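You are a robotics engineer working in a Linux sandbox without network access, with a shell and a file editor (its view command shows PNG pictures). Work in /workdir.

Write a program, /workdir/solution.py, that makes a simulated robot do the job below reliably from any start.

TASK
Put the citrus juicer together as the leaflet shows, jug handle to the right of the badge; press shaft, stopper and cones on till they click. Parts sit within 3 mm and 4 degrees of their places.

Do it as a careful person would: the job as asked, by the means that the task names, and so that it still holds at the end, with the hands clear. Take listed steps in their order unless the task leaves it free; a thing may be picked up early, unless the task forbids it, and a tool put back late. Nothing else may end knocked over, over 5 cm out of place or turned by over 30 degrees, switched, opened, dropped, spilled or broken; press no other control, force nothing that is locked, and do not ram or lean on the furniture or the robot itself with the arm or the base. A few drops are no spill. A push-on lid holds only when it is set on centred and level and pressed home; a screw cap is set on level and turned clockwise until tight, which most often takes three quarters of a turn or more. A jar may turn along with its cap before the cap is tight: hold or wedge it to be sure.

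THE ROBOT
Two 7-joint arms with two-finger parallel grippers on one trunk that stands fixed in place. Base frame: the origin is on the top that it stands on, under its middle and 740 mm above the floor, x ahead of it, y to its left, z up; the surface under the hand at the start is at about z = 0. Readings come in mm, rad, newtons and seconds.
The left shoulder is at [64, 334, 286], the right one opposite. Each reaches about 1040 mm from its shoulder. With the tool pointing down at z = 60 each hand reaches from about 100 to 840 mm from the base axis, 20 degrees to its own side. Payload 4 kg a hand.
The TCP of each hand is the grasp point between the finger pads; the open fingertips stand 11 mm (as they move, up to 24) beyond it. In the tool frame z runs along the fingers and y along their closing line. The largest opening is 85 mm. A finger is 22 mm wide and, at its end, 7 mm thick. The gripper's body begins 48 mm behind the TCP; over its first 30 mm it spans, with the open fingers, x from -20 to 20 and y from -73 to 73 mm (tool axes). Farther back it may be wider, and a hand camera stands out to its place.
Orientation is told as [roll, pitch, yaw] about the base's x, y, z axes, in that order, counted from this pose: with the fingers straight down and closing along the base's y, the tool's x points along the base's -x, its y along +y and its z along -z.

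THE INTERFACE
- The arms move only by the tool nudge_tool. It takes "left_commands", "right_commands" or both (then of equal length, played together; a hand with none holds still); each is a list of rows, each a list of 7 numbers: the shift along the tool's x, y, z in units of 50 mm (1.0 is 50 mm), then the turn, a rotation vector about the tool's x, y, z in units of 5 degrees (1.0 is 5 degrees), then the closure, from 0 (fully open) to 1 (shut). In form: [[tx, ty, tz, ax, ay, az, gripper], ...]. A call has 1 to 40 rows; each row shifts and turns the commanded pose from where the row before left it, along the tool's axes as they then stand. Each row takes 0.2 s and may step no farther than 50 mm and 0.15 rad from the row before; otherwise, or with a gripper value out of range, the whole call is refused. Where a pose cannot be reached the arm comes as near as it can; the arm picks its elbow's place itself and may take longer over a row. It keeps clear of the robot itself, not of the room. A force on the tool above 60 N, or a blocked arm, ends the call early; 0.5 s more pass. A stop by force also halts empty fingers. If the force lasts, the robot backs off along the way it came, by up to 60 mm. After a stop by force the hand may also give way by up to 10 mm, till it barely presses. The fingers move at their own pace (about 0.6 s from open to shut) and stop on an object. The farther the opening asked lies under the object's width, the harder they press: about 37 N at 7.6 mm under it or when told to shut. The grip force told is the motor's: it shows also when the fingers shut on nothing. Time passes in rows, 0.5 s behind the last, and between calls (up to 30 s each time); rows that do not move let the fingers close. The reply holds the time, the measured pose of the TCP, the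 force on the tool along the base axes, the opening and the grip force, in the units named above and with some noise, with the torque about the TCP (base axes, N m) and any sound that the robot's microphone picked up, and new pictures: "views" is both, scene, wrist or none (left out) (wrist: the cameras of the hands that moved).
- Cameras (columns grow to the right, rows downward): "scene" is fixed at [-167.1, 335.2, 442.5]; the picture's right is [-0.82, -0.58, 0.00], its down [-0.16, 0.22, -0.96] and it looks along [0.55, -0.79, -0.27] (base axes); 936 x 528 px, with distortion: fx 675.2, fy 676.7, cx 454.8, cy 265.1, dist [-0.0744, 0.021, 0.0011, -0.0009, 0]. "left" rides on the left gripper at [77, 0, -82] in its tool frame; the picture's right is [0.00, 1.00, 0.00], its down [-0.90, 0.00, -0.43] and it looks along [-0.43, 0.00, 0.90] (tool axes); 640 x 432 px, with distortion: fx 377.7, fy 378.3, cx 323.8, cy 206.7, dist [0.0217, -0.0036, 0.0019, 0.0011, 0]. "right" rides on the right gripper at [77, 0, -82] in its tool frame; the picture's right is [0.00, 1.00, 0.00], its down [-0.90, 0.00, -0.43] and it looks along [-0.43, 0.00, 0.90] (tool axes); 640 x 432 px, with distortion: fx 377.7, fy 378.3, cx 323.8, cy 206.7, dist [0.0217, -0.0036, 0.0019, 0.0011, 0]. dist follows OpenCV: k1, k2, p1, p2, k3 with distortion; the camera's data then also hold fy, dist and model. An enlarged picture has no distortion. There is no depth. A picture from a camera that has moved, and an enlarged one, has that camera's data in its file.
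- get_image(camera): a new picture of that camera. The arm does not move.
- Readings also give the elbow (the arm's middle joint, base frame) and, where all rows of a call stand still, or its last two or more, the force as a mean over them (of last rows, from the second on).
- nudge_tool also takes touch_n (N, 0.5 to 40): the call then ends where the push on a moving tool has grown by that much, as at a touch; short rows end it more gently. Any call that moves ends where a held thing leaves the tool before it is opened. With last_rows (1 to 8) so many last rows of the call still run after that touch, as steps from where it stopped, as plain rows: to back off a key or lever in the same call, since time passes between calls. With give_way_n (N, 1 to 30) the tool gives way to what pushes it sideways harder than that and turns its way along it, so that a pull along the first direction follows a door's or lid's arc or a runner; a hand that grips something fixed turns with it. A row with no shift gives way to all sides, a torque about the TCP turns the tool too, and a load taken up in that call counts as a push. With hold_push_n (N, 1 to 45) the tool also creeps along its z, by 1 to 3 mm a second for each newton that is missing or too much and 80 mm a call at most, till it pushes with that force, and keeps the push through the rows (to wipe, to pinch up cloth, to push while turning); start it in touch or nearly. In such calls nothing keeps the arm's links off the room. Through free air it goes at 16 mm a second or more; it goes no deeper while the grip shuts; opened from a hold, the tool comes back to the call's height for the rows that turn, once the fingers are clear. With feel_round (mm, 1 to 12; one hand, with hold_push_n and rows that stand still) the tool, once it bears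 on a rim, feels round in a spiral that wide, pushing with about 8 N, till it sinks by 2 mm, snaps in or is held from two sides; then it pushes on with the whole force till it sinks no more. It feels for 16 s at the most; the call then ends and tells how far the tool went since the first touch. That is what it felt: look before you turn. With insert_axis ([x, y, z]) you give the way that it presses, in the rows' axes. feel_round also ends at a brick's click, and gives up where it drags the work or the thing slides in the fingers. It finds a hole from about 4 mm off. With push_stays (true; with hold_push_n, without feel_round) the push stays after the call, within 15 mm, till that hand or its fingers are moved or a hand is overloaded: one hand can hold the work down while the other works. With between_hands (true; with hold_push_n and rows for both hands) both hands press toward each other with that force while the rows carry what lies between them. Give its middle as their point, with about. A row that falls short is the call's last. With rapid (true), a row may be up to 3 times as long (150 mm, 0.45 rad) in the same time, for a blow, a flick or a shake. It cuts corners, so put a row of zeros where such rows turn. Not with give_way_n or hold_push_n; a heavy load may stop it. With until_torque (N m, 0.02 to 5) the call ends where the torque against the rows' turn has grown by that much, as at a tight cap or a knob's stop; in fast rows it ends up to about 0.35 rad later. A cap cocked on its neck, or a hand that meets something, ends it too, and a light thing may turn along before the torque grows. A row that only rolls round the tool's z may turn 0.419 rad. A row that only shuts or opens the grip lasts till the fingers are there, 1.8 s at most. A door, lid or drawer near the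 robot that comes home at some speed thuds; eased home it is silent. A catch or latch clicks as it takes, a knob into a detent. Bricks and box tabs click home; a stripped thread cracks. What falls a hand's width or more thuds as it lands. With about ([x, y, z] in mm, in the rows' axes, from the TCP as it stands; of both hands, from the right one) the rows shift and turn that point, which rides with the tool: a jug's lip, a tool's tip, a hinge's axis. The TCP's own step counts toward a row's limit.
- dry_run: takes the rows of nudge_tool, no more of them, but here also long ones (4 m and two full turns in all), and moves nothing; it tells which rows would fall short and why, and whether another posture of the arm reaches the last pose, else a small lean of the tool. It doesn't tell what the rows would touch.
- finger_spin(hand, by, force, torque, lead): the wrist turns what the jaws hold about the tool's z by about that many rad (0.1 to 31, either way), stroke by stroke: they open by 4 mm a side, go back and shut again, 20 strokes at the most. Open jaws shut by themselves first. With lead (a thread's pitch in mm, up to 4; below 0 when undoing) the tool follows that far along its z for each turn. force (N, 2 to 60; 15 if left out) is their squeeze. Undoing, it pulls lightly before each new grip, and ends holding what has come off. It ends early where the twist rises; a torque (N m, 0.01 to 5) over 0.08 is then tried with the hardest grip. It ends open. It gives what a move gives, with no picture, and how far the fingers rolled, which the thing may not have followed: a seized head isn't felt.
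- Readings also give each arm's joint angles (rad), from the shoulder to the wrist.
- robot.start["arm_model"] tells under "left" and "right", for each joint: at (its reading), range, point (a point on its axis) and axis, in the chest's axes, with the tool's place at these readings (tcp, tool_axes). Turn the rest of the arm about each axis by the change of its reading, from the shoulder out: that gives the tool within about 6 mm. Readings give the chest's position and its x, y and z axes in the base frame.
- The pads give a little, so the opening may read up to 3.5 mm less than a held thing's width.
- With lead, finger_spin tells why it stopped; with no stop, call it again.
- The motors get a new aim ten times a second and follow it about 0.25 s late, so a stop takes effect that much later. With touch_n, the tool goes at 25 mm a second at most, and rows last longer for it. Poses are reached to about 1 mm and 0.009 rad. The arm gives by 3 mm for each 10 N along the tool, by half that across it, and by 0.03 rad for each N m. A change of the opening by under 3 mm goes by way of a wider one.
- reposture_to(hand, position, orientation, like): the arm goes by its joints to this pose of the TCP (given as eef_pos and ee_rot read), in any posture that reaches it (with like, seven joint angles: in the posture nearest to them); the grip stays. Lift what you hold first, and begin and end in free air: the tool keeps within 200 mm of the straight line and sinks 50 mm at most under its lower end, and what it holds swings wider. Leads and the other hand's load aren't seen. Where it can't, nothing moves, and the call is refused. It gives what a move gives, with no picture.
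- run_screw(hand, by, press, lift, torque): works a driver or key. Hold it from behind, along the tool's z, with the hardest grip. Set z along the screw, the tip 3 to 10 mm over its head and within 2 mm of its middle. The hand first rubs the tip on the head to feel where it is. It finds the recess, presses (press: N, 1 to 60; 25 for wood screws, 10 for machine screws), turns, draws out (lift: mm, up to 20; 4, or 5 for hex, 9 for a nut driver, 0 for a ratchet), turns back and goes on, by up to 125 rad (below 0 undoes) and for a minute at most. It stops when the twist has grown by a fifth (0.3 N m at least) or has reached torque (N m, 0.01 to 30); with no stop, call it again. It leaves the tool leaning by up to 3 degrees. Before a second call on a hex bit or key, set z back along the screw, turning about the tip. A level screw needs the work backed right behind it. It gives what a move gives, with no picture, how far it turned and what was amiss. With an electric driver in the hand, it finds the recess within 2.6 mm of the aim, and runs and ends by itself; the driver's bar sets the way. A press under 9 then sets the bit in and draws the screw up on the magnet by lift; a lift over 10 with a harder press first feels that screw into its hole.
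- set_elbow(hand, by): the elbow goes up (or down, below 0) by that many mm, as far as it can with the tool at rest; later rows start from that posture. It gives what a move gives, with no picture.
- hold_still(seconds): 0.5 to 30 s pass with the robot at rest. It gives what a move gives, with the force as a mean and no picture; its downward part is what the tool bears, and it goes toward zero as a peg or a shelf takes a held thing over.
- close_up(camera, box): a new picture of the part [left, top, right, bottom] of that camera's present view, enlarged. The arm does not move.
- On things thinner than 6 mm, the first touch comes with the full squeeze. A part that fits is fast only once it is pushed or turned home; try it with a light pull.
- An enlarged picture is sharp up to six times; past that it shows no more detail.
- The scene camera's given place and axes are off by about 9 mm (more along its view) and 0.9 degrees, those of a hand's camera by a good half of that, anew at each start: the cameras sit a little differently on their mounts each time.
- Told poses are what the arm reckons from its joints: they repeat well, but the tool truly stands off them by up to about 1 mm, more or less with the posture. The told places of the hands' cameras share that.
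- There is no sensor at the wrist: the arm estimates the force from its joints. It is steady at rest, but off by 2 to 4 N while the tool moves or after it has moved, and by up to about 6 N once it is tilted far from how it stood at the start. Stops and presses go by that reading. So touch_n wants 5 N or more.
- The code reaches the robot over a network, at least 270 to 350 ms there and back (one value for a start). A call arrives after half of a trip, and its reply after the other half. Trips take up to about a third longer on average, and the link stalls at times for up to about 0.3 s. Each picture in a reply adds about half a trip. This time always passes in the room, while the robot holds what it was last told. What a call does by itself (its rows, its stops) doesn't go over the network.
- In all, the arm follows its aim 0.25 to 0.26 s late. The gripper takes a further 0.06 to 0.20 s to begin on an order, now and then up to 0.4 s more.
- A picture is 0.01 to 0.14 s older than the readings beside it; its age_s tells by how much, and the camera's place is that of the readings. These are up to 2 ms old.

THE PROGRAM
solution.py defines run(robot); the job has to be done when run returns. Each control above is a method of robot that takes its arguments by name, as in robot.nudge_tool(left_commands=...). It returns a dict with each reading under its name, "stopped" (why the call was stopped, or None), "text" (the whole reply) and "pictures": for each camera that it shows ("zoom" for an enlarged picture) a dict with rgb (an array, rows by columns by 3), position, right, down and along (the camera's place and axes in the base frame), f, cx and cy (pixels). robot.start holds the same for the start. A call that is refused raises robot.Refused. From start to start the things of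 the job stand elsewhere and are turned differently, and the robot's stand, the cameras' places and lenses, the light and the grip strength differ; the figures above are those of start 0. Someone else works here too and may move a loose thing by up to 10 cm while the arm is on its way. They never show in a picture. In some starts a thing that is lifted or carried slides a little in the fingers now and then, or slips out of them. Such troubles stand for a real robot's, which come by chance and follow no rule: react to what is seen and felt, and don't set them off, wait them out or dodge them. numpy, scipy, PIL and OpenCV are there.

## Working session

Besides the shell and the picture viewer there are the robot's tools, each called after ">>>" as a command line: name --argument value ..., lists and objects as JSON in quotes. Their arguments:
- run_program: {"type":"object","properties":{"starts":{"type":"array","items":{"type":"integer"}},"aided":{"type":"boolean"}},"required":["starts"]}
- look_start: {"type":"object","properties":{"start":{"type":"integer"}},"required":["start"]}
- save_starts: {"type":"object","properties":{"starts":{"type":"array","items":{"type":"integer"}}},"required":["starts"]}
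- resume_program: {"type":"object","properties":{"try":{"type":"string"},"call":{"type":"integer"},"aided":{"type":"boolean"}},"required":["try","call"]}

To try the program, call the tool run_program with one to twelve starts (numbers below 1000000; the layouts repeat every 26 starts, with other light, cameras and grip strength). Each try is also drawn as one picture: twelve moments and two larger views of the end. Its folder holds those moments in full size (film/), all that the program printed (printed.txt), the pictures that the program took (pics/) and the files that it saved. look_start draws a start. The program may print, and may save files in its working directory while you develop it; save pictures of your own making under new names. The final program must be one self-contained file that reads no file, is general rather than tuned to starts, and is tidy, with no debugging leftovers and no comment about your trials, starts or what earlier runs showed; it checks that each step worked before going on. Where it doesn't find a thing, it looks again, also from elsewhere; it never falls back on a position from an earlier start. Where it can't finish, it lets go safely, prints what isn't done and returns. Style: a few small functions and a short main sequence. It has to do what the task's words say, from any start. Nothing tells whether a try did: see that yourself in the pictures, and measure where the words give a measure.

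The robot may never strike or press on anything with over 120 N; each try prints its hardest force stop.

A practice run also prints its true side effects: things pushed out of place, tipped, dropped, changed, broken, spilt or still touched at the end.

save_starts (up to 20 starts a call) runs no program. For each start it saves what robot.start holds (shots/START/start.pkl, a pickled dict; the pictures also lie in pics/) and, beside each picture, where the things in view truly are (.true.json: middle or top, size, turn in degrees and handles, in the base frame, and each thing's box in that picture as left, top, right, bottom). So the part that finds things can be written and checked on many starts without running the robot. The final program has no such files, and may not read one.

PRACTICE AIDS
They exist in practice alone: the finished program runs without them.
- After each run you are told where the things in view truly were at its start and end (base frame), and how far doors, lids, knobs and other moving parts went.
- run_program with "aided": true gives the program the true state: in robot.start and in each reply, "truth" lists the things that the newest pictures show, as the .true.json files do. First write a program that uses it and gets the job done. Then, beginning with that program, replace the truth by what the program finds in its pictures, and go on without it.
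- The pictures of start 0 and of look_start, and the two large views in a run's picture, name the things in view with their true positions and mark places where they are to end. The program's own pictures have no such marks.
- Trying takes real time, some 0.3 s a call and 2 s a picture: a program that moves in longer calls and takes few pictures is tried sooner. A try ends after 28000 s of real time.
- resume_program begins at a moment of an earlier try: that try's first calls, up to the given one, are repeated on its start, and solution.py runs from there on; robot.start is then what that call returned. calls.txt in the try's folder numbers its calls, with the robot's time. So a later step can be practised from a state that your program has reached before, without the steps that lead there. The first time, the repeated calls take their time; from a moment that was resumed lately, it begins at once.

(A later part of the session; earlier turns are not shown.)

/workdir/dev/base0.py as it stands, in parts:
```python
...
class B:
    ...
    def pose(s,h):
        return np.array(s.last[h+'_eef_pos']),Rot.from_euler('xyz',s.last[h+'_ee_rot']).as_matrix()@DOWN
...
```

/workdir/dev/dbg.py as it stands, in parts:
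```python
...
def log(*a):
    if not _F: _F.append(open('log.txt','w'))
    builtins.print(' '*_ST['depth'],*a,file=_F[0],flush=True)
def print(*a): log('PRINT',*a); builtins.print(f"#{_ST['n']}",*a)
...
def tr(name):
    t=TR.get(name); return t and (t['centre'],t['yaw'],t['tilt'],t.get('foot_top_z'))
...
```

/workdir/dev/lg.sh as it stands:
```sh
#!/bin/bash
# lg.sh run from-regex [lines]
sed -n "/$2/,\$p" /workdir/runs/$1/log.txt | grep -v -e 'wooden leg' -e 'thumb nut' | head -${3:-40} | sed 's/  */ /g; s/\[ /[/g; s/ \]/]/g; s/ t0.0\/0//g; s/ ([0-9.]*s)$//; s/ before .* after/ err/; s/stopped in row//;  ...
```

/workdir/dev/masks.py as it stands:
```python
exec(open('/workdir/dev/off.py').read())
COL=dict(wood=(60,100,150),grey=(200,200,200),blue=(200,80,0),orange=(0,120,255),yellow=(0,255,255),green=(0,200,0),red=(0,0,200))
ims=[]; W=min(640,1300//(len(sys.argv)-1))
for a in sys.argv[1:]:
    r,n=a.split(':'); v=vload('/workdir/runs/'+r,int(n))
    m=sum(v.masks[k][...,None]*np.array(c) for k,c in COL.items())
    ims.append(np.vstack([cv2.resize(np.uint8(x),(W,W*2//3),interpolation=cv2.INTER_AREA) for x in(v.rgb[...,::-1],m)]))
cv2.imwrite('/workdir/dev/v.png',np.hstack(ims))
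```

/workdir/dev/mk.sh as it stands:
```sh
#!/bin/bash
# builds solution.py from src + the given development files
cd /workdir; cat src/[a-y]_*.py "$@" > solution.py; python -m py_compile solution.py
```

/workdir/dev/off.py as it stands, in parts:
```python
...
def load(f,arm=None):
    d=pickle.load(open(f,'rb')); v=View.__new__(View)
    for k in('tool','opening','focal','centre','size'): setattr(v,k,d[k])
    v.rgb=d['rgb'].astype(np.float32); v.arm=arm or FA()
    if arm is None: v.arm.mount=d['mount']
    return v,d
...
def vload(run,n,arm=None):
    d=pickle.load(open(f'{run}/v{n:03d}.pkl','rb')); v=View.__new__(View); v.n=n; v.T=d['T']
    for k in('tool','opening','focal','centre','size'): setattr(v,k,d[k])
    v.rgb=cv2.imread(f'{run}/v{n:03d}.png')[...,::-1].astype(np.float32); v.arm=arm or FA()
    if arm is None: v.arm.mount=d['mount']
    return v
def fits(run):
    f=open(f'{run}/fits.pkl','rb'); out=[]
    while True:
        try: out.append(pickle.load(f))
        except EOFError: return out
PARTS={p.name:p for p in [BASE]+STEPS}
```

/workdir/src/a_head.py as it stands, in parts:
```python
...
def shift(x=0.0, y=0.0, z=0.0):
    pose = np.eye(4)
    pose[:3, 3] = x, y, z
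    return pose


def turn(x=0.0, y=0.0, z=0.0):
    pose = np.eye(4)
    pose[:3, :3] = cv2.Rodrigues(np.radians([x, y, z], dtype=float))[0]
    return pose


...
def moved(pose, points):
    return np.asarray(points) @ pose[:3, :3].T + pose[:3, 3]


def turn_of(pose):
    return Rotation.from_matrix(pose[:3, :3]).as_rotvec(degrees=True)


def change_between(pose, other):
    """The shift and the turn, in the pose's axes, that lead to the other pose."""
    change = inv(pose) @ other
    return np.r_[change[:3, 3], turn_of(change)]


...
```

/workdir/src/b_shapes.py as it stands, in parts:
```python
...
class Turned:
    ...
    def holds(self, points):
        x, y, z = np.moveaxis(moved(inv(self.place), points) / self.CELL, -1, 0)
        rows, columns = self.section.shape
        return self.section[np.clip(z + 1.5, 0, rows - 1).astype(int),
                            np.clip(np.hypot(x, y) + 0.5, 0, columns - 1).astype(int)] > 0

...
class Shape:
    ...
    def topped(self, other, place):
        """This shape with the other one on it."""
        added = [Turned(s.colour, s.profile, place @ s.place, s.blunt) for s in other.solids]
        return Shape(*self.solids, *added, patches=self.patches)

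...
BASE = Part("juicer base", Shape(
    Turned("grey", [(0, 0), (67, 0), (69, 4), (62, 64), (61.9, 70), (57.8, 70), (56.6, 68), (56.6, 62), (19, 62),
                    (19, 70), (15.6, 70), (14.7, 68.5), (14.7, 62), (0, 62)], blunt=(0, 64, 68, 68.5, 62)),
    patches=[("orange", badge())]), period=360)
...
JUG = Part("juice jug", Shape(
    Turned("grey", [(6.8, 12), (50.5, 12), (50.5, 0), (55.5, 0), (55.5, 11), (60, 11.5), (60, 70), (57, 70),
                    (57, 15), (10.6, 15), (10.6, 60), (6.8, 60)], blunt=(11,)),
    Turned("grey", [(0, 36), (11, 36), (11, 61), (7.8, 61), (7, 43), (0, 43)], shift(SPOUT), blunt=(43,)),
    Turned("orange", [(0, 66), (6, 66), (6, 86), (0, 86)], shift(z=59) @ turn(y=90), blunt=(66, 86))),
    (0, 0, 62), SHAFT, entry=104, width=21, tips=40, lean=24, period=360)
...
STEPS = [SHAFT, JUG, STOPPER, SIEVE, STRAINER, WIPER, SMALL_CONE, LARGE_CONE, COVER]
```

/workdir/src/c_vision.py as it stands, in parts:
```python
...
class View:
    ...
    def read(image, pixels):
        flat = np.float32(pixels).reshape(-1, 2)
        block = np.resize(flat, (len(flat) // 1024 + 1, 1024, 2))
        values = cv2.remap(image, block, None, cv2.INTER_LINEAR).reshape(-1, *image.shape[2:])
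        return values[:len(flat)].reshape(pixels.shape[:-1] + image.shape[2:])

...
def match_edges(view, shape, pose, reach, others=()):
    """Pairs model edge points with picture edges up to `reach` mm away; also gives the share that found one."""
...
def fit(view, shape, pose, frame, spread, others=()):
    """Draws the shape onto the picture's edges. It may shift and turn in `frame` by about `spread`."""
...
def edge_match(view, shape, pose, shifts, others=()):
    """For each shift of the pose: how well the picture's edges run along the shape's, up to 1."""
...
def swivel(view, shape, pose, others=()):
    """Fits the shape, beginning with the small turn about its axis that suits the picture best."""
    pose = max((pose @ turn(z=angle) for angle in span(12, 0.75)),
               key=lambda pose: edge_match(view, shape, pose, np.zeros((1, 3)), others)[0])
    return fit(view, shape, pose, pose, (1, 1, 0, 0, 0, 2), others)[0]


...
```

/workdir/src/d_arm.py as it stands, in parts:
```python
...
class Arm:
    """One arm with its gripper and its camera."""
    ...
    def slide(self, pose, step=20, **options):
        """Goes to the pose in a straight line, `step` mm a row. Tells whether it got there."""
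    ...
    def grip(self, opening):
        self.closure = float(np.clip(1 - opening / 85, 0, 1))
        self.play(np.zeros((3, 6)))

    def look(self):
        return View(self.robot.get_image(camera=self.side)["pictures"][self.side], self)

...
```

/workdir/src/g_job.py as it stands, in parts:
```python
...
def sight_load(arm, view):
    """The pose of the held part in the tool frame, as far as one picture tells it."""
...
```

```bash
cd /workdir; grep -n -B3 -A2 -i 'force.*limit\|above 60\|overload\|blocked' runs/027_start4/log.txt | cut -c1-260 | head -30; echo ----; dev/lg.sh 027_start4 '#18[89] ' 26 | cut -c1-220
```

```text
338-    #224 t490 nud r [334.0, -256.4, 160.7] [   0.4    0.3 -108.6] F [-6.4, -7.4, 33.3] w 0.0 23.4  
339-    #225 t492 nud r [334.6, -255.7, 160.4] [   0.2    0.  -108.6] F [-5.5, -12.7, 44.7] w 0.0 23.1  
340-    #226 t494 nud r [334.4, -254.6, 160.4] [   0.6   -0.2 -108.6] F [-5.0, -14.9, 52.8] w 0.0 22.6  
341:    #227 t496 nud r [334.4, -254.6, 161.6] [   0.4   -0.3 -108.8] F [-0.5, 0.4, 4.5] w 0.0 23.2  ['stops so far: 1, the hardest at 61 N', 'stopped in row 4 (right hand): the force on the tool passed its limit at 61 N (the readings are from after the stop);
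342-    #228 t498 nud r [334.4, -255.1, 161.3] [   0.7   -0.2 -108.8] F [-2.5, -3.3, 19.1] w 0.0 22.8  ['stops so far: 1, the hardest at 61 N']
343-       off [-0.2 -0.4  0. ] [-0.7 -0.2  0.3]
--
542-    #356 t762 nud r [333.7, -257.7, 160.2] [  0.5   0.3 -93.6] F [-7.0, -9.4, 43.8] w 0.0 22.9  ['stops so far: 1, the hardest at 61 N']
543-    #357 t764 nud r [333.7, -256.0, 160.2] [  0.4  -0.1 -93.5] F [-6.5, -14.0, 53.4] w 0.0 22.9  ['stops so far: 1, the hardest at 61 N']
544-       off [0.3 1.2 0.7] [-0.4 -0.1 -0. ]
545:    #358 t766 nud r [333.5, -255.7, 161.6] [  0.3  -0.3 -93.7] F [-1.4, -0.9, 7.4] w 0.0 23.1  ['stops so far: 2, the hardest at 61 N', 'stopped in row 4 (right hand): the force on the tool passed its limit at 61 N (the readings are from after the stop); t
546-    #359 t768 nud r [333.8, -256.4, 161.4] [  0.    0.  -93.8] F [-2.3, -5.6, 19.9] w 0.0 23.2  ['stops so far: 2, the hardest at 61 N']
547-    #360 t770 nud r [333.8, -256.6, 161.1] [  0.3   0.  -93.9] F [-3.1, -9.4, 33.2] w 0.0 22.5  ['stops so far: 2, the hardest at 61 N']
----
 #189 t430 nud r [421.8, 74.3, 85.5] [-0.2 0. -95.7] F [0.1, -0.9, -1.2] w 3.5 28.5 
 > insert right
 #190 t432 rep r [421.9, 74.6, 210.4] [-0.1 0. -95.8] F [-0.3, 0.6, -1.9] w 3.5 28.9 
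 #191 t434 rep r [392.7, -187.8, 229.5] [-0.4 0. -99.2] F [-0.2, 0.7, -1.3] w 3.5 29.0 
 > check_hold right
 fit v192 pulp strainer [336. -179.5 183.6] d [-0.3 -0.2 -0.6] [-0.3 0.1 0.1] sup 0.96 e 0.78 err [-0.9 -1.4 -0.5] t0.4/0
 sight_load v192 true slide [1.4 0.4 0.1] tilt 0 yaw 0.0
 #194 t439 nud r [392.9, -187.1, 216.9] [-0.4 0. -99.2] F [0.5, -1.1, 0.3] w 3.5 29.2 {'touch_n': 7} 
 #195 t442 nud r [393.2, -187.0, 207.1] [-0.4 0. -99.2] F [-0.7, -0.2, -0.3] w 3.5 29.2 {'touch_n': 7} 
 PRINT ['heard: pop'] pulp strainer
 #196 t450 nud r [393.7, -186.4, 177.2] [-0.2 -0.1 -99.2] F [-0.5, 1.1, 5.3] w 4.0 28.9 {'touch_n': 7} ['heard: pop']
 off [0.6 0.5 2.2] [0.1 -0.1 -0.]
 > check_hold right
 fit v197 pulp strainer [337. -178.6 131.5] d [-0.5 -0.7 -0.2] [-2.3 -0.4 -0.3] sup 0.59 e 0.45 err [-1.1 0.1 -2.7] t2.5/6
 PRINT SLIDE pulp strainer [0. 0.5 -2.4] 6 0
 sight_load v197 true slide [0. 0.5 -2.4] tilt 6 yaw 0.0
 #198 t454 nud r [393.7, -186.3, 176.1] [-0.4 0.2 -99.3] F [-1.4, 0.3, 1.2] w 4.0 29.1 {'touch_n': 7} [' 8 : TOUCH']
 > release right
 #199 t455 nud r [392.9, -187.3, 175.1] [-0.2 -0.2 -99.3] F [-1.2, -1.1, 0.9] w 14.7 0.1 
 #200 t457 nud r [393.4, -187.1, 202.9] [-0.2 -0.2 -99.3] F [-0.9, 0.1, -2.4] w 14.7 0.0 
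 #201 t459 nud r [393.4, -187.1, 202.6] [-0.2 -0.2 -99.3] F [-1.0, 0.6, -2.2] w 85.1 0.1 
 > is_seated pulp strainer
 #202 t461 rep r [337.3, -192.7, 273.9] [0.3 0. -91.2] F [0.8, 1.0, -0.9] w 85.1 0.2 
 fit v204 pulp strainer [338.1 -177.1 127.8] d [0.2 -0.1 0.8] [-1.2 0.4 0.] sup 0.63 e 0.50 err [0.7 1. -6.3] t1.2/6
 > press_home
 > press spout stopper
```

```bash
cd /workdir && for s in 2 3 5; do dev/lg.sh 027_start$s '> find_badge' 7| cut -c1-120; done; grep -h fit_mount runs/027*/log.txt | cut -c1-160
```

```text
 > find_badge
 #36 t122 rep l [175.0, -243.0, 209.3] [-0.1 0.1 101.5] F [0.5, 0.7, 0.0] w 85.1 0.0 
 facing -30.3 0.45 T ([214.0, -204.0, 35.0], -50.0, 0, [0.0, 70.0])
 #38 t124 rep l [186.3, -252.0, 210.0] [0. 0.1 102.] F [-1.4, 0.8, 0.9] w 85.1 0.0 
 facing -28.4 0.43 T ([214.0, -204.0, 35.0], -50.0, 0, [0.0, 70.0])
 #40 t126 rep l [187.2, -251.9, 209.6] [-0.1 0.2 102.5] F [-1.4, 0.2, 1.6] w 85.1 0.0 
 facing -27.3 0.40 T ([214.0, -204.0, 35.0], -50.0, 0, [0.0, 70.0])
 > find_badge
 #36 t104 rep l [229.5, 294.9, 164.9] [0.1 -40. -107.6] F [-1.1, -1.3, -0.8] w 85.3 0.1 
 facing -162.0 0.51 T ([212.0, 129.0, 35.0], -156.0, 0, [0.0, 70.0])
 facing -162.3 0.50 T ([212.0, 129.0, 35.0], -156.0, 0, [0.0, 70.0])
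 facing -162.0 0.50 T ([212.0, 129.0, 35.0], -156.0, 0, [0.0, 70.0])
 facing -162.3 0.50 T ([212.0, 129.0, 35.0], -156.0, 0, [0.0, 70.0])
 facing -162.0 0.51 T ([212.0, 129.0, 35.0], -156.0, 0, [0.0, 70.0])
 > find_badge
 #55 t172 rep r [153.4, -680.6, 196.3] [-0.1 -20. -6.] F [0.5, 0.1, 2.0] w 85.1 0.0 
 facing -94.1 0.00 T ([198.0, -705.0, 35.0], -92.0, 0, [0.0, 70.0])
 #57 t177 rep r [283.6, -804.1, 196.3] [0.1 -19.9 97.8] F [-1.8, 0.5, 2.7] w 85.1 0.0 
 facing 5.9 0.00 T ([198.0, -705.0, 35.0], -92.0, 0, [0.0, 70.0])
 #59 t181 rep r [381.4, -666.5, 196.6] [-0.2 -19.9 -173.2] F [-0.9, -1.2, 1.1] w 85.1 0.0 
 facing 105.9 0.00 T ([198.0, -705.0, 35.0], -92.0, 0, [0.0, 70.0])
  fit_mount left juicer base 7 views sup [0.88, 0.92, 0.9, 0.99, 0.96, 0.89, 0.92] [-2.1 -2.8  5.1] [-0.35, 0.64, -0.21] (0.2s)
  fit_mount left juicer base 7 views sup [0.86, 0.91, 0.89, 1.0, 0.95, 0.9, 0.91] [-2.2 -2.9  4.9] [-0.4, 0.66, -0.26] (0.1s)
  fit_mount left juicer base 7 views sup [0.91, 0.88, 0.95, 0.94, 0.86, 0.84, 0.86] [-1.1  3.7  1.2] [0.14, 0.6, -0.42] (0.1s)
  fit_mount left juicer base 7 views sup [0.92, 0.87, 0.95, 0.95, 0.86, 0.83, 0.86] [-1.1  3.7  1.2] [0.14, 0.61, -0.42] (0.2s)
  fit_mount right juicer base 7 views sup [0.92, 0.93, 0.87, 0.93, 0.89, 0.88, 0.9] [-7.2 -1.3 -7.3] [0.12, 0.31, 0.11] (0.1s)
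  fit_mount right juicer base 7 views sup [0.93, 0.94, 0.86, 0.93, 0.9, 0.88, 0.9] [-7.2 -1.3 -7.3] [0.12, 0.31, 0.12] (0.1s)
  fit_mount right juicer base 7 views sup [0.25, 0.24, 0.36, 0.26, 0.27, 0.25, 0.21] [-8.  -3.3  9.3] [-1.36, 2.79, -3.69] (0.3s)
  fit_mount right juicer base 7 views sup [0.23, 0.26, 0.35, 0.25, 0.3, 0.25, 0.24] [-7.4 -4.2  9.3] [-1.58, 2.62, -3.53] (0.2s)
  fit_mount right juicer base 7 views sup [0.9, 0.93, 0.9, 0.95, 0.89, 0.88, 0.85] [2.9 1.4 1.5] [-0.21, -0.13, -0.37] (0.2s)
  fit_mount right juicer base 7 views sup [0.89, 0.93, 0.89, 0.95, 0.87, 0.88, 0.85] [2.9 1.4 1.5] [-0.2, -0.13, -0.37] (0.1s)
  fit_mount left juicer base 7 views sup [0.82, 0.89, 0.79, 0.95, 0.84, 0.87, 0.83] [ 1.1 -4.1  4.9] [0.7, -0.62, -0.41] (0.2s)
  fit_mount left juicer base 7 views sup [0.83, 0.9, 0.83, 0.97, 0.91, 0.86, 0.86] [ 1.1 -3.9  5.1] [0.73, -0.62, -0.44] (0.2s)
   fit_mount right juicer base 7 views sup [0.94, 0.92, 0.94, 0.98, 0.95, 0.95, 0.87] [-1.9  0.8 -2.4] [-0.6, -0.19, -0.18] (0.4s)
   fit_mount right juicer base 7 views sup [0.94, 0.91, 0.94, 0.98, 0.95, 0.95, 0.88] [-1.9  0.8 -2.4] [-0.6, -0.18, -0.18] (0.4s)
  fit_mount right juicer base 7 views sup [0.84, 0.95, 0.87, 0.95, 0.87, 0.88, 0.87] [ 1.2 -2.4 -4.3] [-0.37, -0.39, -0.23] (0.2s)
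  fit_mount right juicer base 7 views sup [0.85, 0.96, 0.87, 0.95, 0.88, 0.9, 0.87] [ 1.2 -2.4 -4.3] [-0.37, -0.39, -0.23] (0.2s)
```

```bash
cd /workdir && python dev/masks.py 027_start2:37 027_start3:37 027_start5:56 && echo ok
```

```text
ok
```

View /workdir/dev/v.png

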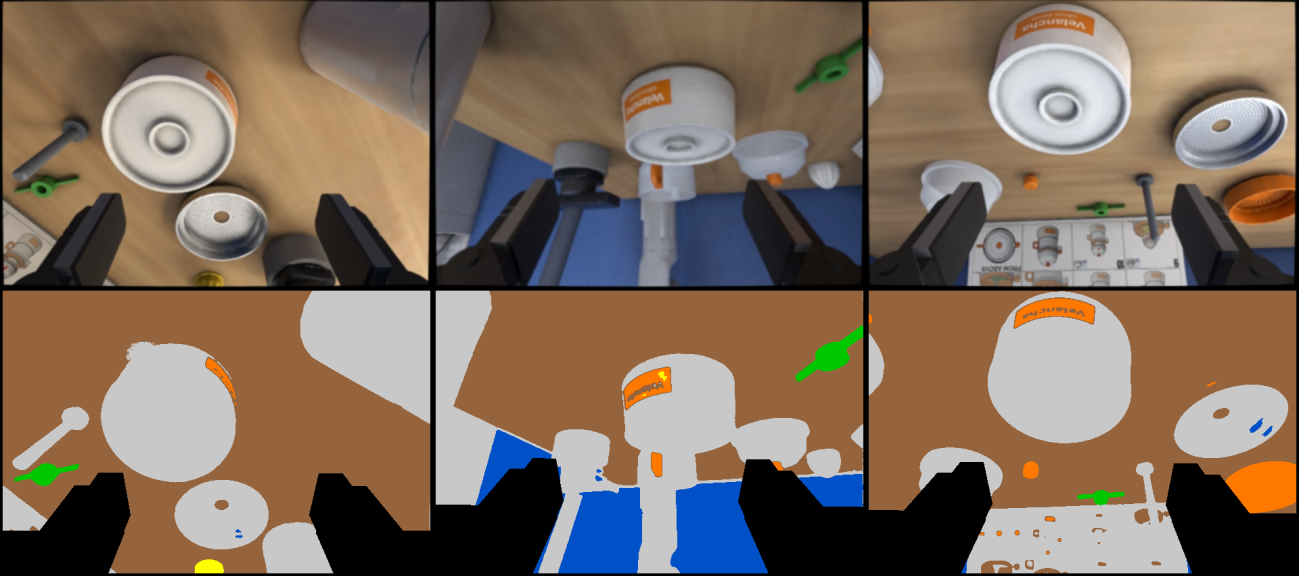

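```bash
cd /workdir && dev/lg.sh 027_start7 'choose_home' 22 | cut -c1-130; grep '#19 \|#9 ' runs/027_start7/log.txt | cut -c1-100; echo; dev/lg.sh 027_start7 '#24[3] ' 22 | cut -c1-190; echo; dev/lg.sh 027_start8 'add_part pulp str' 34 | grep -v -e '#18' -e '#17' | cut -c1-170
```

```text
 choose_home left -38
 choose_home right -69
 > calibrate left
 #21 t63 rep r [173.2, -629.5, 429.3] [-0.1 0.1 111.] F [2.1, -0.5, 0.0] w 85.2 0.1 ['POSTURE [-1.21, 0.02, -0.0, 1.45, -0.0, 1.68
 PRINT there is no free way for the hand
 > free_hand
 #22 t67 nud l [310.7, 131.2, 429.7] [-0.1 0.2 -74.7] F [-0.8, -0.4, 0.8] w 85.2 0.0 
 #23 t68 nud l [310.5, 131.2, 470.5] [0. 0.1 -74.7] F [0.4, -0.2, -0.8] w 85.2 0.1 
 #24 t70 nud l [310.5, 131.3, 470.2] [-0.1 0.2 -74.7] F [-0.1, -0.5, -0.5] w 85.2 0.0 
 > calibrate left
 PRINT there is no free way for the hand
 > free_hand
 #25 t74 nud l [310.5, 131.3, 470.2] [-0.1 0.2 -74.7] F [-0.1, -0.2, -0.6] w 85.2 0.0 
 #26 t75 nud l [310.4, 130.6, 510.2] [0. 0.1 -74.7] F [-0.4, -0.9, -0.2] w 85.2 0.0 
 #27 t77 nud l [310.6, 131.0, 509.9] [-0.1 0.2 -74.7] F [-0.7, -0.9, -0.3] w 85.2 0.1 
 > calibrate left
 PRINT there is no free way for the hand
 > free_hand
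 #28 t80 nud l [310.6, 131.0, 509.9] [-0.1 0.2 -74.7] F [-0.7, -1.0, -0.4] w 85.2 0.0 
 #29 t82 nud l [310.2, 131.4, 541.8] [0.5 -0.2 -74.2] F [0.1, -0.9, -2.1] w 85.2 0.1 ['left hand out of reach, approached as far a
 #30 t83 nud l [310.2, 131.4, 541.7] [0.5 -0.2 -74.2] F [-0.1, -1.0, -2.0] w 85.2 0.1 
 > calibrate left
 #9 t24 rep l [310.7, 131.2, 429.7] [ -0.1   0.2 -74.7] F [-0.7, 0.4, 2.0] w 85.2 0.2  
 #19 t47 rep r [362.0, -435.2, 429.8] [  0.2  -0.1 -55.5] F [-0.8, -2.2, -0.2] w 85.2 0.0  

 #243 t570 nud r [378.7, -155.1, 26.6] [0. -0.1 -88.2] F [0.9, -2.1, 0.2] w 25.9 36.9 
 fit v244 pulp wiper [378.7 -155.4 0.] d [-0.2 -0.1 0.] [0. 0. 0.] sup 0.97 e 0.64 err [-1.3 0.6 0.] y0.4
 fit v244 pulp wiper [378.7 -155.4 0.] d [0. -0. 0.] [0. 0. -0.7] sup 0.97 e 0.64 err [-1.3 0.6 0.] y0.5
 fit v244 pulp wiper [378.7 -156.3 -1.1] d [-0.8 -0.5 -1.1] [0.1 0.1 -0.] sup 0.96 e 0.67 err [-1.3 -0.3 -1.1] y0.5 t0.1/0
 sight_load v244 true slide [-0.7 1.3 -0.] tilt 0 yaw -0.5
 #245 t573 nud r [378.7, -155.0, 67.3] [0. -0.1 -88.2] F [1.0, -1.5, -2.1] w 25.9 36.8 
 > insert right
 #246 t576 rep r [378.7, -155.4, 180.7] [0. -0.1 -88.2] F [-0.1, -1.3, -0.9] w 0.0 28.8 ['stopped : the held thing left the tool; the commanded pose is now the measured one']
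 PRINT stopped : the held thing left the tool; the commanded pose is now the measured one
 > free_hand
 > release right
 #247 t578 nud r [378.7, -155.4, 180.5] [0. -0.1 -88.2] F [-0.3, -1.8, -0.8] w 37.9 0.1 
 #248 t579 nud r [378.3, -155.4, 209.1] [0. 0. -88.2] F [0.7, -0.6, -1.5] w 37.9 0.0 
 off [-0.4 -0.3 1.1] [-0. -0. -0.2]
 #249 t581 nud r [378.3, -155.4, 208.7] [0. -0.1 -88.2] F [0.4, -0.9, -0.8] w 84.7 0.0 
 > add_part pulp wiper
 > hunt pulp wiper
 #250 t584 rep r [357.3, -93.6, 354.9] [0. 0.2 -71.5] F [0.1, -1.7, -0.5] w 84.7 0.0 
 search v251 pulp wiper [384. -154.] 0.67 err 1
 facing 59.4 0.96 T ([385.0, -155.0, 8.0], 59.0, 0, [0.0, 16.0])
 plan right tilt 0 r 369 stopover None
 > sight_seat pulp wiper right

 > add_part pulp strainer
 plan right tilt 0 r 362 stopover None
 > sight_seat pulp strainer right
 fit v176 juicer base [358.2 -378.5 0.] d [0.2 0.2 0.] [0. 0. -0.] sup 0.86 e 0.78 err [0.2 0.5 0.] y0.1
 fit v177 drive shaft [358. -379. 62.] d [0.5 -0.3 0.] [0. 0. -0.] sup 0.96 e 0.79 err [0. 0. 0.]
 > pick pulp strainer right
 search v179 pulp strainer [391.5 -184.] 0.82 err 2 | [384. -238.] 0.05 err 55
 fit v180 pulp strainer [390.6 -183.3 0.] d [-0.2 -0. 0.] [0. 0. 0.] sup 0.96 e 0.93 err [0.6 -0.3 -0.1]
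 fit v183 pulp strainer [390.5 -183.8 0.] d [-0.1 0.3 0.] [0. 0. 0.] sup 0.88 e 0.91 err [0.5 -0.8 -0.1]
 fit v186 pulp strainer [390.2 -183.6 0.] d [-0.3 0.1 0.] [0. 0. 0.] sup 0.81 e 0.67 err [0.2 -0.6 -0.1]
 fit v186 pulp strainer [390.1 -183.6 0.8] d [-0.1 0. 0.8] [-0.1 -0.5 -0.1] sup 0.98 e 0.69 err [-0.1 -0.6 0.7] t0.5/0
 sight_load v186 true slide [-0.5 0.4 -0.1] tilt 0 yaw 0.0
 > insert right
 #190 t430 rep r [300.7, -385.0, 228.9] [0. 0.3 95.9] F [-0.2, -0.1, 0.5] w 4.0 39.0 
 > check_hold right
 fit v191 pulp strainer [357.6 -379.5 184.4] d [-0.2 0.1 0.6] [-0.1 -0.3 -0.] sup 0.96 e 0.62 err [-0.5 -0.5 0.3] t0.3/0
 sight_load v191 true slide [-0.4 -0.3 -0.4] tilt 0 yaw 0.0
 #193 t435 nud r [301.0, -385.0, 216.1] [0. 0.3 95.9] F [0.5, 1.0, 1.2] w 4.0 38.5 {'touch_n': 7} 
 #194 t438 nud r [301.1, -385.3, 206.8] [0. 0.3 95.9] F [0.4, 0.6, 0.8] w 4.0 39.2 {'touch_n': 7} 
 #195 t445 nud r [301.0, -384.8, 183.2] [0. 0.3 95.9] F [0.8, 1.3, 2.1] w 4.0 39.0 {'touch_n': 7} [' 30 : TOUCH']
 > check_hold right
 fit v196 pulp strainer [357.8 -379.3 138.6] d [-0.2 0. 0.6] [-0.2 -0.2 -0.] sup 0.91 e 0.58 err [-0.3 -0.3 0.5] t0.3/0
 sight_load v196 true slide [-0.2 -0. -0.1] tilt 0 yaw 0.0
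 PRINT the pulp strainer does not go home
 > free_hand
```

```bash
cd /workdir && cat > dev/t9.py <<'E'
exec(open('/workdir/dev/off.py').read())
np.set_printoptions(precision=1)
for run in sorted(sum((glob.glob(f'/workdir/runs/{a}') for a in sys.argv[1:]),[])):
    if not os.path.exists(run+'/holds.pkl'): continue
    f=open(run+'/holds.pkl','rb'); H=[]
    while True:
        try: H.append(pickle.load(f))
        except EOFError: break
    for n,name,hold in H:
        v=vload(run,n); a=v.arm; a.load=PARTS[name]; t=v.T[name]
        first=(v.tool@hold)[2,3]<8 and n!=globals().get('n0')
        if first: hold0=hold; n0=n
        a.hold=hold0; p=v.tool@hold0
        d=v.tool[:3,:3].T@(t['centre']-moved(p,(5.7*(a.load is JUG),0,a.load.shape.top/2)))
        s=sight_load(a,v); sup=match_edges(v,a.load.shape,v.tool@s,.6)[3]
        if first: s0,d0=s,d; continue
        D=s@inv(s0); c=moved(hold0,(0,0,0))
        print(run[-11:].replace('start',''),n,name.split()[-1][:6],'foot',moved(D,c)-c,'rot',turn_of(D),f'{sup:.2f}','| true',d-d0,t['tilt'])
E
python dev/t9.py 027_start[478] | sed 's/  */ /g; s/\[ /[/g; s/ \]/]/g'
```

```text
/027_4 53 shaft foot [-0.4 0.2 0.4] rot [-0.1 0. 0.] 0.99 | true [-0.7 -1.2 0.1] 0
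/027_4 57 shaft foot [0.1 0.2 -0.4] rot [-0.2 -0.1 -0.] 0.99 | true [-0.2 -0.6 0.7] 0
/027_4 93 jug foot [-0.1 0. -0.] rot [-0.1 -0.2 -0.1] 0.88 | true [-1.4 0.6 -0.6] 0
/027_4 100 jug foot [-0.2 0. 0.1] rot [-0.2 -0.2 -0.6] 0.86 | true [-1.2 0.1 -0.2] 0
/027_4 126 stoppe foot [-0.2 0.1 0.3] rot [-0.2 -0.1 -0.] 1.00 | true [-0.2 0.4 -0.7] 0
/027_4 130 stoppe foot [-0.2 0. 0.3] rot [0. -0.1 -0.] 1.00 | true [0.3 0.2 -0.7] 0
/027_4 164 sieve foot [0.1 0.4 0.4] rot [-1. 0. 0.1] 0.97 | true [0.3 0.3 1.6] 1
/027_4 169 sieve foot [0.1 0.5 0.4] rot [-1. 0. 0.1] 0.95 | true [0.7 0.4 1.7] 1
/027_4 192 strain foot [0. 0. 0.2] rot [-0.1 0. 0.] 0.96 | true [0.3 0.5 0.2] 0
/027_4 197 strain foot [-0.5 -0.1 -0.1] rot [-0.8 -2.1 0.4] 0.62 | true [-1.1 0.6 -2.3] 6
/027_4 261 wiper foot [0. -0. 0.1] rot [0.1 0.3 0.1] 0.94 | true [0.1 1.3 1.4] 0
/027_4 266 wiper foot [-0.4 0. 0.4] rot [0.4 -4. 0.5] 0.94 | true [-0.4 0.7 0.] 4
/027_4 270 wiper foot [-0.1 0. -0.1] rot [-0.2 -3.5 0.2] 0.93 | true [-0.6 0.9 0.2] 5
/027_4 292 wiper foot [0.1 -0. -0.] rot [-0.1 0.1 -0.1] 0.96 | true [0.9 -0.5 0.1] 0
/027_4 297 wiper foot [-0.4 0.1 0.1] rot [-0.2 -4.1 -0.] 0.94 | true [0.4 -0.4 0.] 4
/027_4 301 wiper foot [-0.3 0.1 0.1] rot [-0.5 -2.4 -0.5] 0.92 | true [-0.1 -0.5 -0.2] 5
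/027_4 323 wiper foot [0.3 0.1 -0.2] rot [-0.5 0.4 -0.3] 0.98 | true [0.3 0.2 -0.] 0
/027_4 328 wiper foot [0.3 0. -0.4] rot [-1.2 0.2 -0.5] 0.92 | true [0.4 0.3 0.1] 1
/027_4 392 cone foot [0.2 0. -0.1] rot [-0.2 0.4 0.] 0.98 | true [0.2 0.3 -0.1] 0
/027_4 396 cone foot [0. 0. 0.2] rot [-0.2 0.3 -0.] 0.98 | true [-0.1 0.4 0.2] 0
/027_4 438 cone foot [0. 0. -0.5] rot [-0.1 -1.3 -0.1] 0.84 | true [0. -0.1 0.4] 0
/027_4 443 cone foot [0.1 0. -0.6] rot [-0.1 -1.4 -0.] 0.96 | true [0.9 -0.4 0.9] 0
/027_4 474 cover foot [-0. 0. -1.] rot [-0.2 -0.5 -0.] 0.82 | true [-1.1 -0.9 0.9] 0
/027_4 479 cover foot [0.1 0.2 -1.1] rot [-0.4 -0.3 -0.] 0.80 | true [-0.8 -1.3 0.5] 0
/027_7 66 shaft foot [1. -0.2 1.9] rot [0.1 2.2 0.] 0.86 | true [-0.1 0.2 2.9] 0
/027_7 70 shaft foot [1.3 -0.3 -1.1] rot [0.3 0.8 0.] 0.86 | true [0.8 -0.1 2.8] 0
/027_7 104 jug foot [-0. -0.1 -0.1] rot [-0. 0. 0.2] 0.91 | true [0.1 0.1 -0.] 0
/027_7 111 jug foot [-0.1 -0. 0.1] rot [0. -0. -0.] 0.85 | true [0.5 0.4 -0.3] 0
/027_7 151 stoppe foot [-0.2 -0. 0.3] rot [-0.2 -0.1 0.] 1.00 | true [-1.1 0.9 0.4] 1
/027_7 155 stoppe foot [-0.2 0. 0.3] rot [-0.4 -0.1 0.] 1.00 | true [-0.8 0.2 0.9] 1
/027_7 187 sieve foot [0.1 0.4 0.7] rot [-1. 0. 0.1] 0.97 | true [-0. 0.5 0.6] 1
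/027_7 192 sieve foot [0.1 0.5 0.6] rot [-1.1 0. 0.1] 0.95 | true [0. 0.5 1.6] 1
/027_7 218 strain foot [0. -0. 0.4] rot [0.2 -0.1 0.1] 0.97 | true [0.1 -0.9 -0.2] 0
/027_7 223 strain foot [-0. 0.2 0.1] rot [0.3 -0.3 0.1] 0.88 | true [-0. 0.3 0.5] 0
/027_7 268 wiper foot [-0.5 0.1 0.7] rot [-0.5 0.3 -0.2] 0.96 | true [-0.8 -0.3 -0.7] 0
/027_7 273 wiper foot [-0.2 0.1 0.4] rot [0. -0.6 -0.] 0.93 | true [-0.9 -0.5 -0.5] 0
/027_7 311 cone foot [0.6 -0.5 -0.7] rot [1.8 0.7 0.] 0.92 | true [-0.3 0. -0.] 0
/027_7 315 cone foot [0.5 -0.5 -0.7] rot [1.8 0.4 0.] 0.98 | true [-0.6 -0.1 -0.7] 0
/027_7 350 cone foot [0.4 0.2 -0.1] rot [-2. 3.2 0.] 0.72 | true [0.8 -1.1 0.] 0
/027_7 355 cone foot [0.1 0.3 -0.1] rot [-1.6 1.6 -0.] 0.89 | true [0.3 -0.6 0.7] 0
/027_7 386 cover foot [-0.2 0. 0.] rot [0. -0.1 0.] 0.83 | true [-0.7 0.1 1.2] 0
/027_7 391 cover foot [-0.1 -0.1 0.] rot [0.1 -0.1 0.] 0.77 | true [-0.5 0.2 0.5] 0
/027_8 54 shaft foot [-0.5 -0.1 0.4] rot [0.1 -0.1 -0.] 0.95 | true [-0.4 0.5 -0.1] 0
/027_8 58 shaft foot [-0. -0.1 -0.2] rot [0.1 -0.2 -0.] 0.94 | true [-0.2 -0.1 0.7] 0
/027_8 93 jug foot [-0. -0. -0.1] rot [0. -0. 0.2] 0.92 | true [-1. 0.6 0.] 0
/027_8 100 jug foot [-0.1 0.1 -0.] rot [0. -0. 0.3] 0.87 | true [-0.7 0.6 -0.2] 0
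/027_8 126 stoppe foot [0. 0. -0.1] rot [-0.2 -0. -0.] 0.98 | true [0.6 -0.2 -0.5] 0
/027_8 130 stoppe foot [-0.1 0.1 0.1] rot [-0.3 -0. -0.] 0.96 | true [0.9 -0.2 -0.3] 0
/027_8 162 sieve foot [0.3 0.7 0.1] rot [-1.2 0.5 0.] 0.99 | true [-0.4 -0.2 1.6] 1
/027_8 167 sieve foot [0.2 0.3 0.5] rot [-0.4 0.8 -0.1] 0.93 | true [-0.5 -0.4 1.7] 1
/027_8 191 strain foot [0. 0.1 0.1] rot [-0.2 0.1 -0.] 0.96 | true [0.1 -0.8 -0.3] 0
/027_8 196 strain foot [0. 0.1 0.2] rot [-0.1 0.2 -0.1] 0.91 | true [0.3 -0.4 0.] 0
/027_8 201 strain foot [0.1 0. 0.2] rot [-0.3 0. 0.] 0.96 | true [0.2 -0.1 -0.4] 0
/027_8 223 strain foot [-0. 0.1 0.3] rot [-0.3 -0.1 0.] 0.98 | true [0.5 0.2 0.6] 1
/027_8 228 strain foot [0. -0. 0.7] rot [-0.3 -0.1 0.] 0.87 | true [0.6 0.3 0.7] 0
/027_8 252 wiper foot [-0.4 -0.1 0.3] rot [0.3 -0.3 0.3] 0.97 | true [-0. 0.2 -0.] 0
/027_8 257 wiper foot [-0.6 -0.2 0.3] rot [1.4 -1.5 1.2] 0.88 | true [0.4 -0.4 -0.4] 0
/027_8 280 cone foot [0.5 -0.4 -0.9] rot [1.5 -0. 0.] 0.90 | true [-0.5 0.8 0.] 0
/027_8 284 cone foot [0.5 -0.4 -1.] rot [1.2 -0.1 0.] 0.97 | true [0.1 -0.1 0.3] 0
/027_8 319 cone foot [-0. 0. 0.1] rot [-0. -0.1 -0.1] 0.70 | true [0.7 -0.3 0.2] 0
/027_8 324 cone foot [-0.3 -0. -0.5] rot [0. -2.6 0.] 0.83 | true [0.4 -0. 0.5] 0
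/027_8 356 cover foot [-0.2 -0. -0.1] rot [0.1 -1.2 0.] 0.83 | true [-0.6 -0.4 1.1] 0
/027_8 361 cover foot [-0.1 -0.1 -0.1] rot [0.1 -1.2 0.] 0.83 | true [-0.4 -0.6 0.3] 0
```

```bash
cd /workdir && cat > dev/t10.py <<'E'
exec(open('/workdir/dev/off.py').read())
import re
np.set_printoptions(precision=1)
res={p.name:([],[]) for p in STEPS}
for run in sorted(sum((glob.glob(f'/workdir/runs/{a}') for a in sys.argv[1:]),[])):
    L=open(run+'/log.txt').read(); F=fits(run)
    for name,n in re.findall(r'> is_seated (.*)\n(?:.*\n){0,4}? *fit v(\d+)',L):
        n=int(n); part=PARTS[name]; v=vload(run,n); f=[f for f in F if f[0]==n][-1]; seat=f[5]; place=seat@inv(shift(*part.seat))
        i=STEPS.index(part); sh=BASE.shape
        for p in STEPS[:i]: sh=sh.topped(p.shape,shift(*p.seat))
        for k,p in enumerate(STEPS[i:i+2]):
            seat=place@shift(*p.seat); o=[(sh,place)]
            found = swivel(v, p.shape, seat) if p.period else seat
            found,sup=fit(v,p.shape,found,seat,(2,2,1.5,.7,.7,0),o)
            e=edge_match(v,p.shape,found,np.zeros((1,3)),o)[0]; c=change_between(seat,found)
            res[p.name][k].append(f'{sup:.2f}/{e:.2f}'+(f'/{norm(c[:2]):.1f},{c[2]:.1f}' if not k else '')+(f',y{c[5]:.1f}' if p.period and not k else ''))
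            sh=sh.topped(p.shape,shift(*p.seat))
for k,(a,b) in res.items(): print(k,'\n  on ',*a,'\n  off',*b)
E
python dev/t10.py 027_start[478] 024_start[01] | sed 's/0\./\./g'
```

```text
drive shaft 
  on  .97/.82/.7,.4 .98/.85/.3,.2 .98/.85/.6,-.6 .98/.85/.4,.2 .99/.83/.6,.1 
  off
juice jug 
  on  .92/.65/.9,.6,y.2 .98/.79/1.1,.4,y-2.7 .92/.68/.4,.1,y.3 .94/.69/.4,.6,y-.3 .97/.77/1.0,.9,y-.3 
  off .34/.22 .33/.24 .49/.23 .52/.30 .47/.28
spout stopper 
  on  1.00/.86/.9,.2 .97/.88/.9,-.9 .94/.85/.9,-.4 .89/.92/1.4,.5 
  off .79/.57 .39/.16 .36/.20 .90/.18 .42/.22
fine juice sieve 
  on  1.00/.94/.6,1.0 1.00/.93/.7,.6 1.00/.94/.5,.1 1.00/.88/1.2,.9 
  off .34/.22 .45/.24 .39/.18 .38/.18
pulp strainer 
  on  .99/.93/1.0,1.1 .65/.47/.4,.8 .98/.90/.2,-.1 .96/.93/1.0,1.1 
  off .62/.56 .66/.61 .63/.56 .71/.54
pulp wiper 
  on  .94/.84/.4,-.8,y-.1 .98/.84/.7,-.8,y.6 .97/.80/.8,-1.1,y.3 .97/.86/.5,-.7,y-.5 
  off .41/.30 .45/.26 .40/.28 .38/.20
small reamer cone 
  on  .90/.86/.2,2.3 .98/.81/2.1,1.7 .96/.83/.5,2.6 .95/.87/.3,1.7 
  off .54/-.32 .49/-.39 .44/-.35 .41/-.33
large reamer cone 
  on  .96/.88/.5,3.6 .93/.93/1.6,2.4 .98/.86/.8,3.0 .98/.87/.8,3.1 
  off .71/-.23 .61/-.57 .67/-.21 .60/-.21
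dust cover 
  on  .89/.85/1.7,.2 .90/.82/.7,.6 .91/.86/.6,-2.6 .91/.88/.4,-1.9 
  off .62/.21 .65/.23 .67/.23 .68/.22
```

```bash
cd /workdir && cat > dev/e4.py <<'E'
def _run(robot):
    a=Arm(robot,'right')
    p=a.pose.copy(); p[:3,3]=(315,-660.2,147+26.7)
    a.grip(54); a.slide(p,step=3); a.grip(0)
    def rep(x):
        a.look(); print(x,a.force,a.snaps,a.pops,*[tr(k)[0::2] for k in('small reamer cone','drive shaft','juice jug')])
    piv=p@shift(z=17)
    for ang in(1.5,3,4.5,6):
        a.slide(piv@turn(x=ang)@inv(piv)@p,step=.3); rep(ang)
        if a.pops: break
    a.slide(shift(z=2)@p,step=.3); rep('back')
    for z in(5,12):
        a.slide(shift(z=z)@p,step=.5); rep(z)
E
cat dev/dbg.py dev/e4.py >/tmp/x.py; dev/mk.sh /tmp/x.py
```

```text
(no output)
```

>>> resume_program --try "024_start0" --call 235 --aided true

```text
start 0: the program ran to its end; ended at 650 s after 19 calls; force stops 0; side effects: cj small is still touched; picture: runs/028_start0/film.png
truly, at the start (base frame, mm): juicer base middle [315.0, -660.0, 35.0], turned -90.0 degrees; juice jug middle [255.0, -877.0, 35.0], turned -50.0 degrees; fine juice sieve middle [231.0, -473.0, 14.0], turned -3.0 degrees; pulp strainer middle [436.0, -329.0, 17.0], turned 73.0 degrees; pulp wiper middle [449.0, -641.0, 8.0], turned 110.0 degrees; dust cover middle [453.0, -896.0, 37.0], turned -97.0 degrees; drive shaft middle [368.0, -469.0, 52.0], turned 125.0 degrees; spout stopper middle [488.0, -1059.0, 11.0], turned -55.0 degrees; small reamer cone middle [280.0, -324.0, 20.0], turned 166.0 degrees; large reamer cone middle [343.0, -1061.0, 27.0], turned 62.0 degrees; three-armed plate middle [427.0, -15.0, 9.0], turned -90.0 degrees; press spindle middle [325.0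, -165.0, 31.0], turned -90.0 degrees; wooden leg middle [300.0, -20.0, 30.0], turned -90.0 degrees; wooden leg middle [300.0, -80.0, 30.0], turned -90.0 degrees; wooden leg middle [300.0, 40.0, 30.0], turned -90.0 degrees; pasta press leaflet middle [629.0, 170.0, 133.0], turned -90.0 degrees
truly, at the end (base frame, mm): juicer base middle [315.0, -660.0, 35.0], turned -90.0 degrees; juice jug middle [314.0, -667.0, 105.0], turned -89.0 degrees; fine juice sieve middle [315.0, -660.0, 141.0], turned -2.0 degrees; pulp strainer middle [316.0, -660.0, 152.0], turned 74.0 degrees; pulp wiper middle [315.0, -660.0, 146.0], turned 90.0 degrees; dust cover middle [453.0, -896.0, 37.0], turned -97.0 degrees; drive shaft middle [313.0, -661.0, 124.0], turned 110.0 degrees; spout stopper middle [314.0, -583.0, 134.0], turned 111.0 degrees; small reamer cone middle [315.0, -660.0, 177.0], turned 106.0 degrees; juicer leaflet middle [634.0, -645.0, 133.0], turned -88.0 degrees
#5 1.5 [1.4 0.8 0.6] 0 0 ([314.0, -661.0, 167.0], 1) ([315.0, -660.0, 114.0], 1) ([315.0, -666.0, 97.0], 0)
#7 3 [-2.8 -1.2  1.1] 0 0 ([313.0, -661.0, 167.0], 2) ([314.0, -660.0, 114.0], 2) ([315.0, -666.0, 97.0], 0)
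#9 4.5 [-2.9 -0.9  3.4] 0 0 ([312.0, -662.0, 167.0], 3) ([314.0, -661.0, 114.0], 3) ([314.0, -666.0, 97.0], 0)
#11 6 [-7.9 -1.4  5.1] 0 0 ([313.0, -662.0, 167.0], 2) ([315.0, -661.0, 114.0], 2) ([314.0, -666.0, 97.0], 0)
#13 back [-0.6  0.9 -0.6] 0 0 ([319.0, -658.0, 167.0], 2) ([317.0, -659.0, 114.0], 2) ([316.0, -666.0, 97.0], 0)
#15 5 [ 3.7  1.3 -3.5] 0 0 ([317.0, -659.0, 170.0], 2) ([315.0, -660.0, 117.0], 2) ([316.0, -666.0, 98.0], 1)
#17 12 [ 1.9  0.9 -3.3] 0 0 ([315.0, -660.0, 177.0], 3) ([313.0, -661.0, 124.0], 3) ([314.0, -667.0, 105.0], 3)
#17 BAD ['shaft 10.2 0 3', 'jug 8.2 1 3']
```

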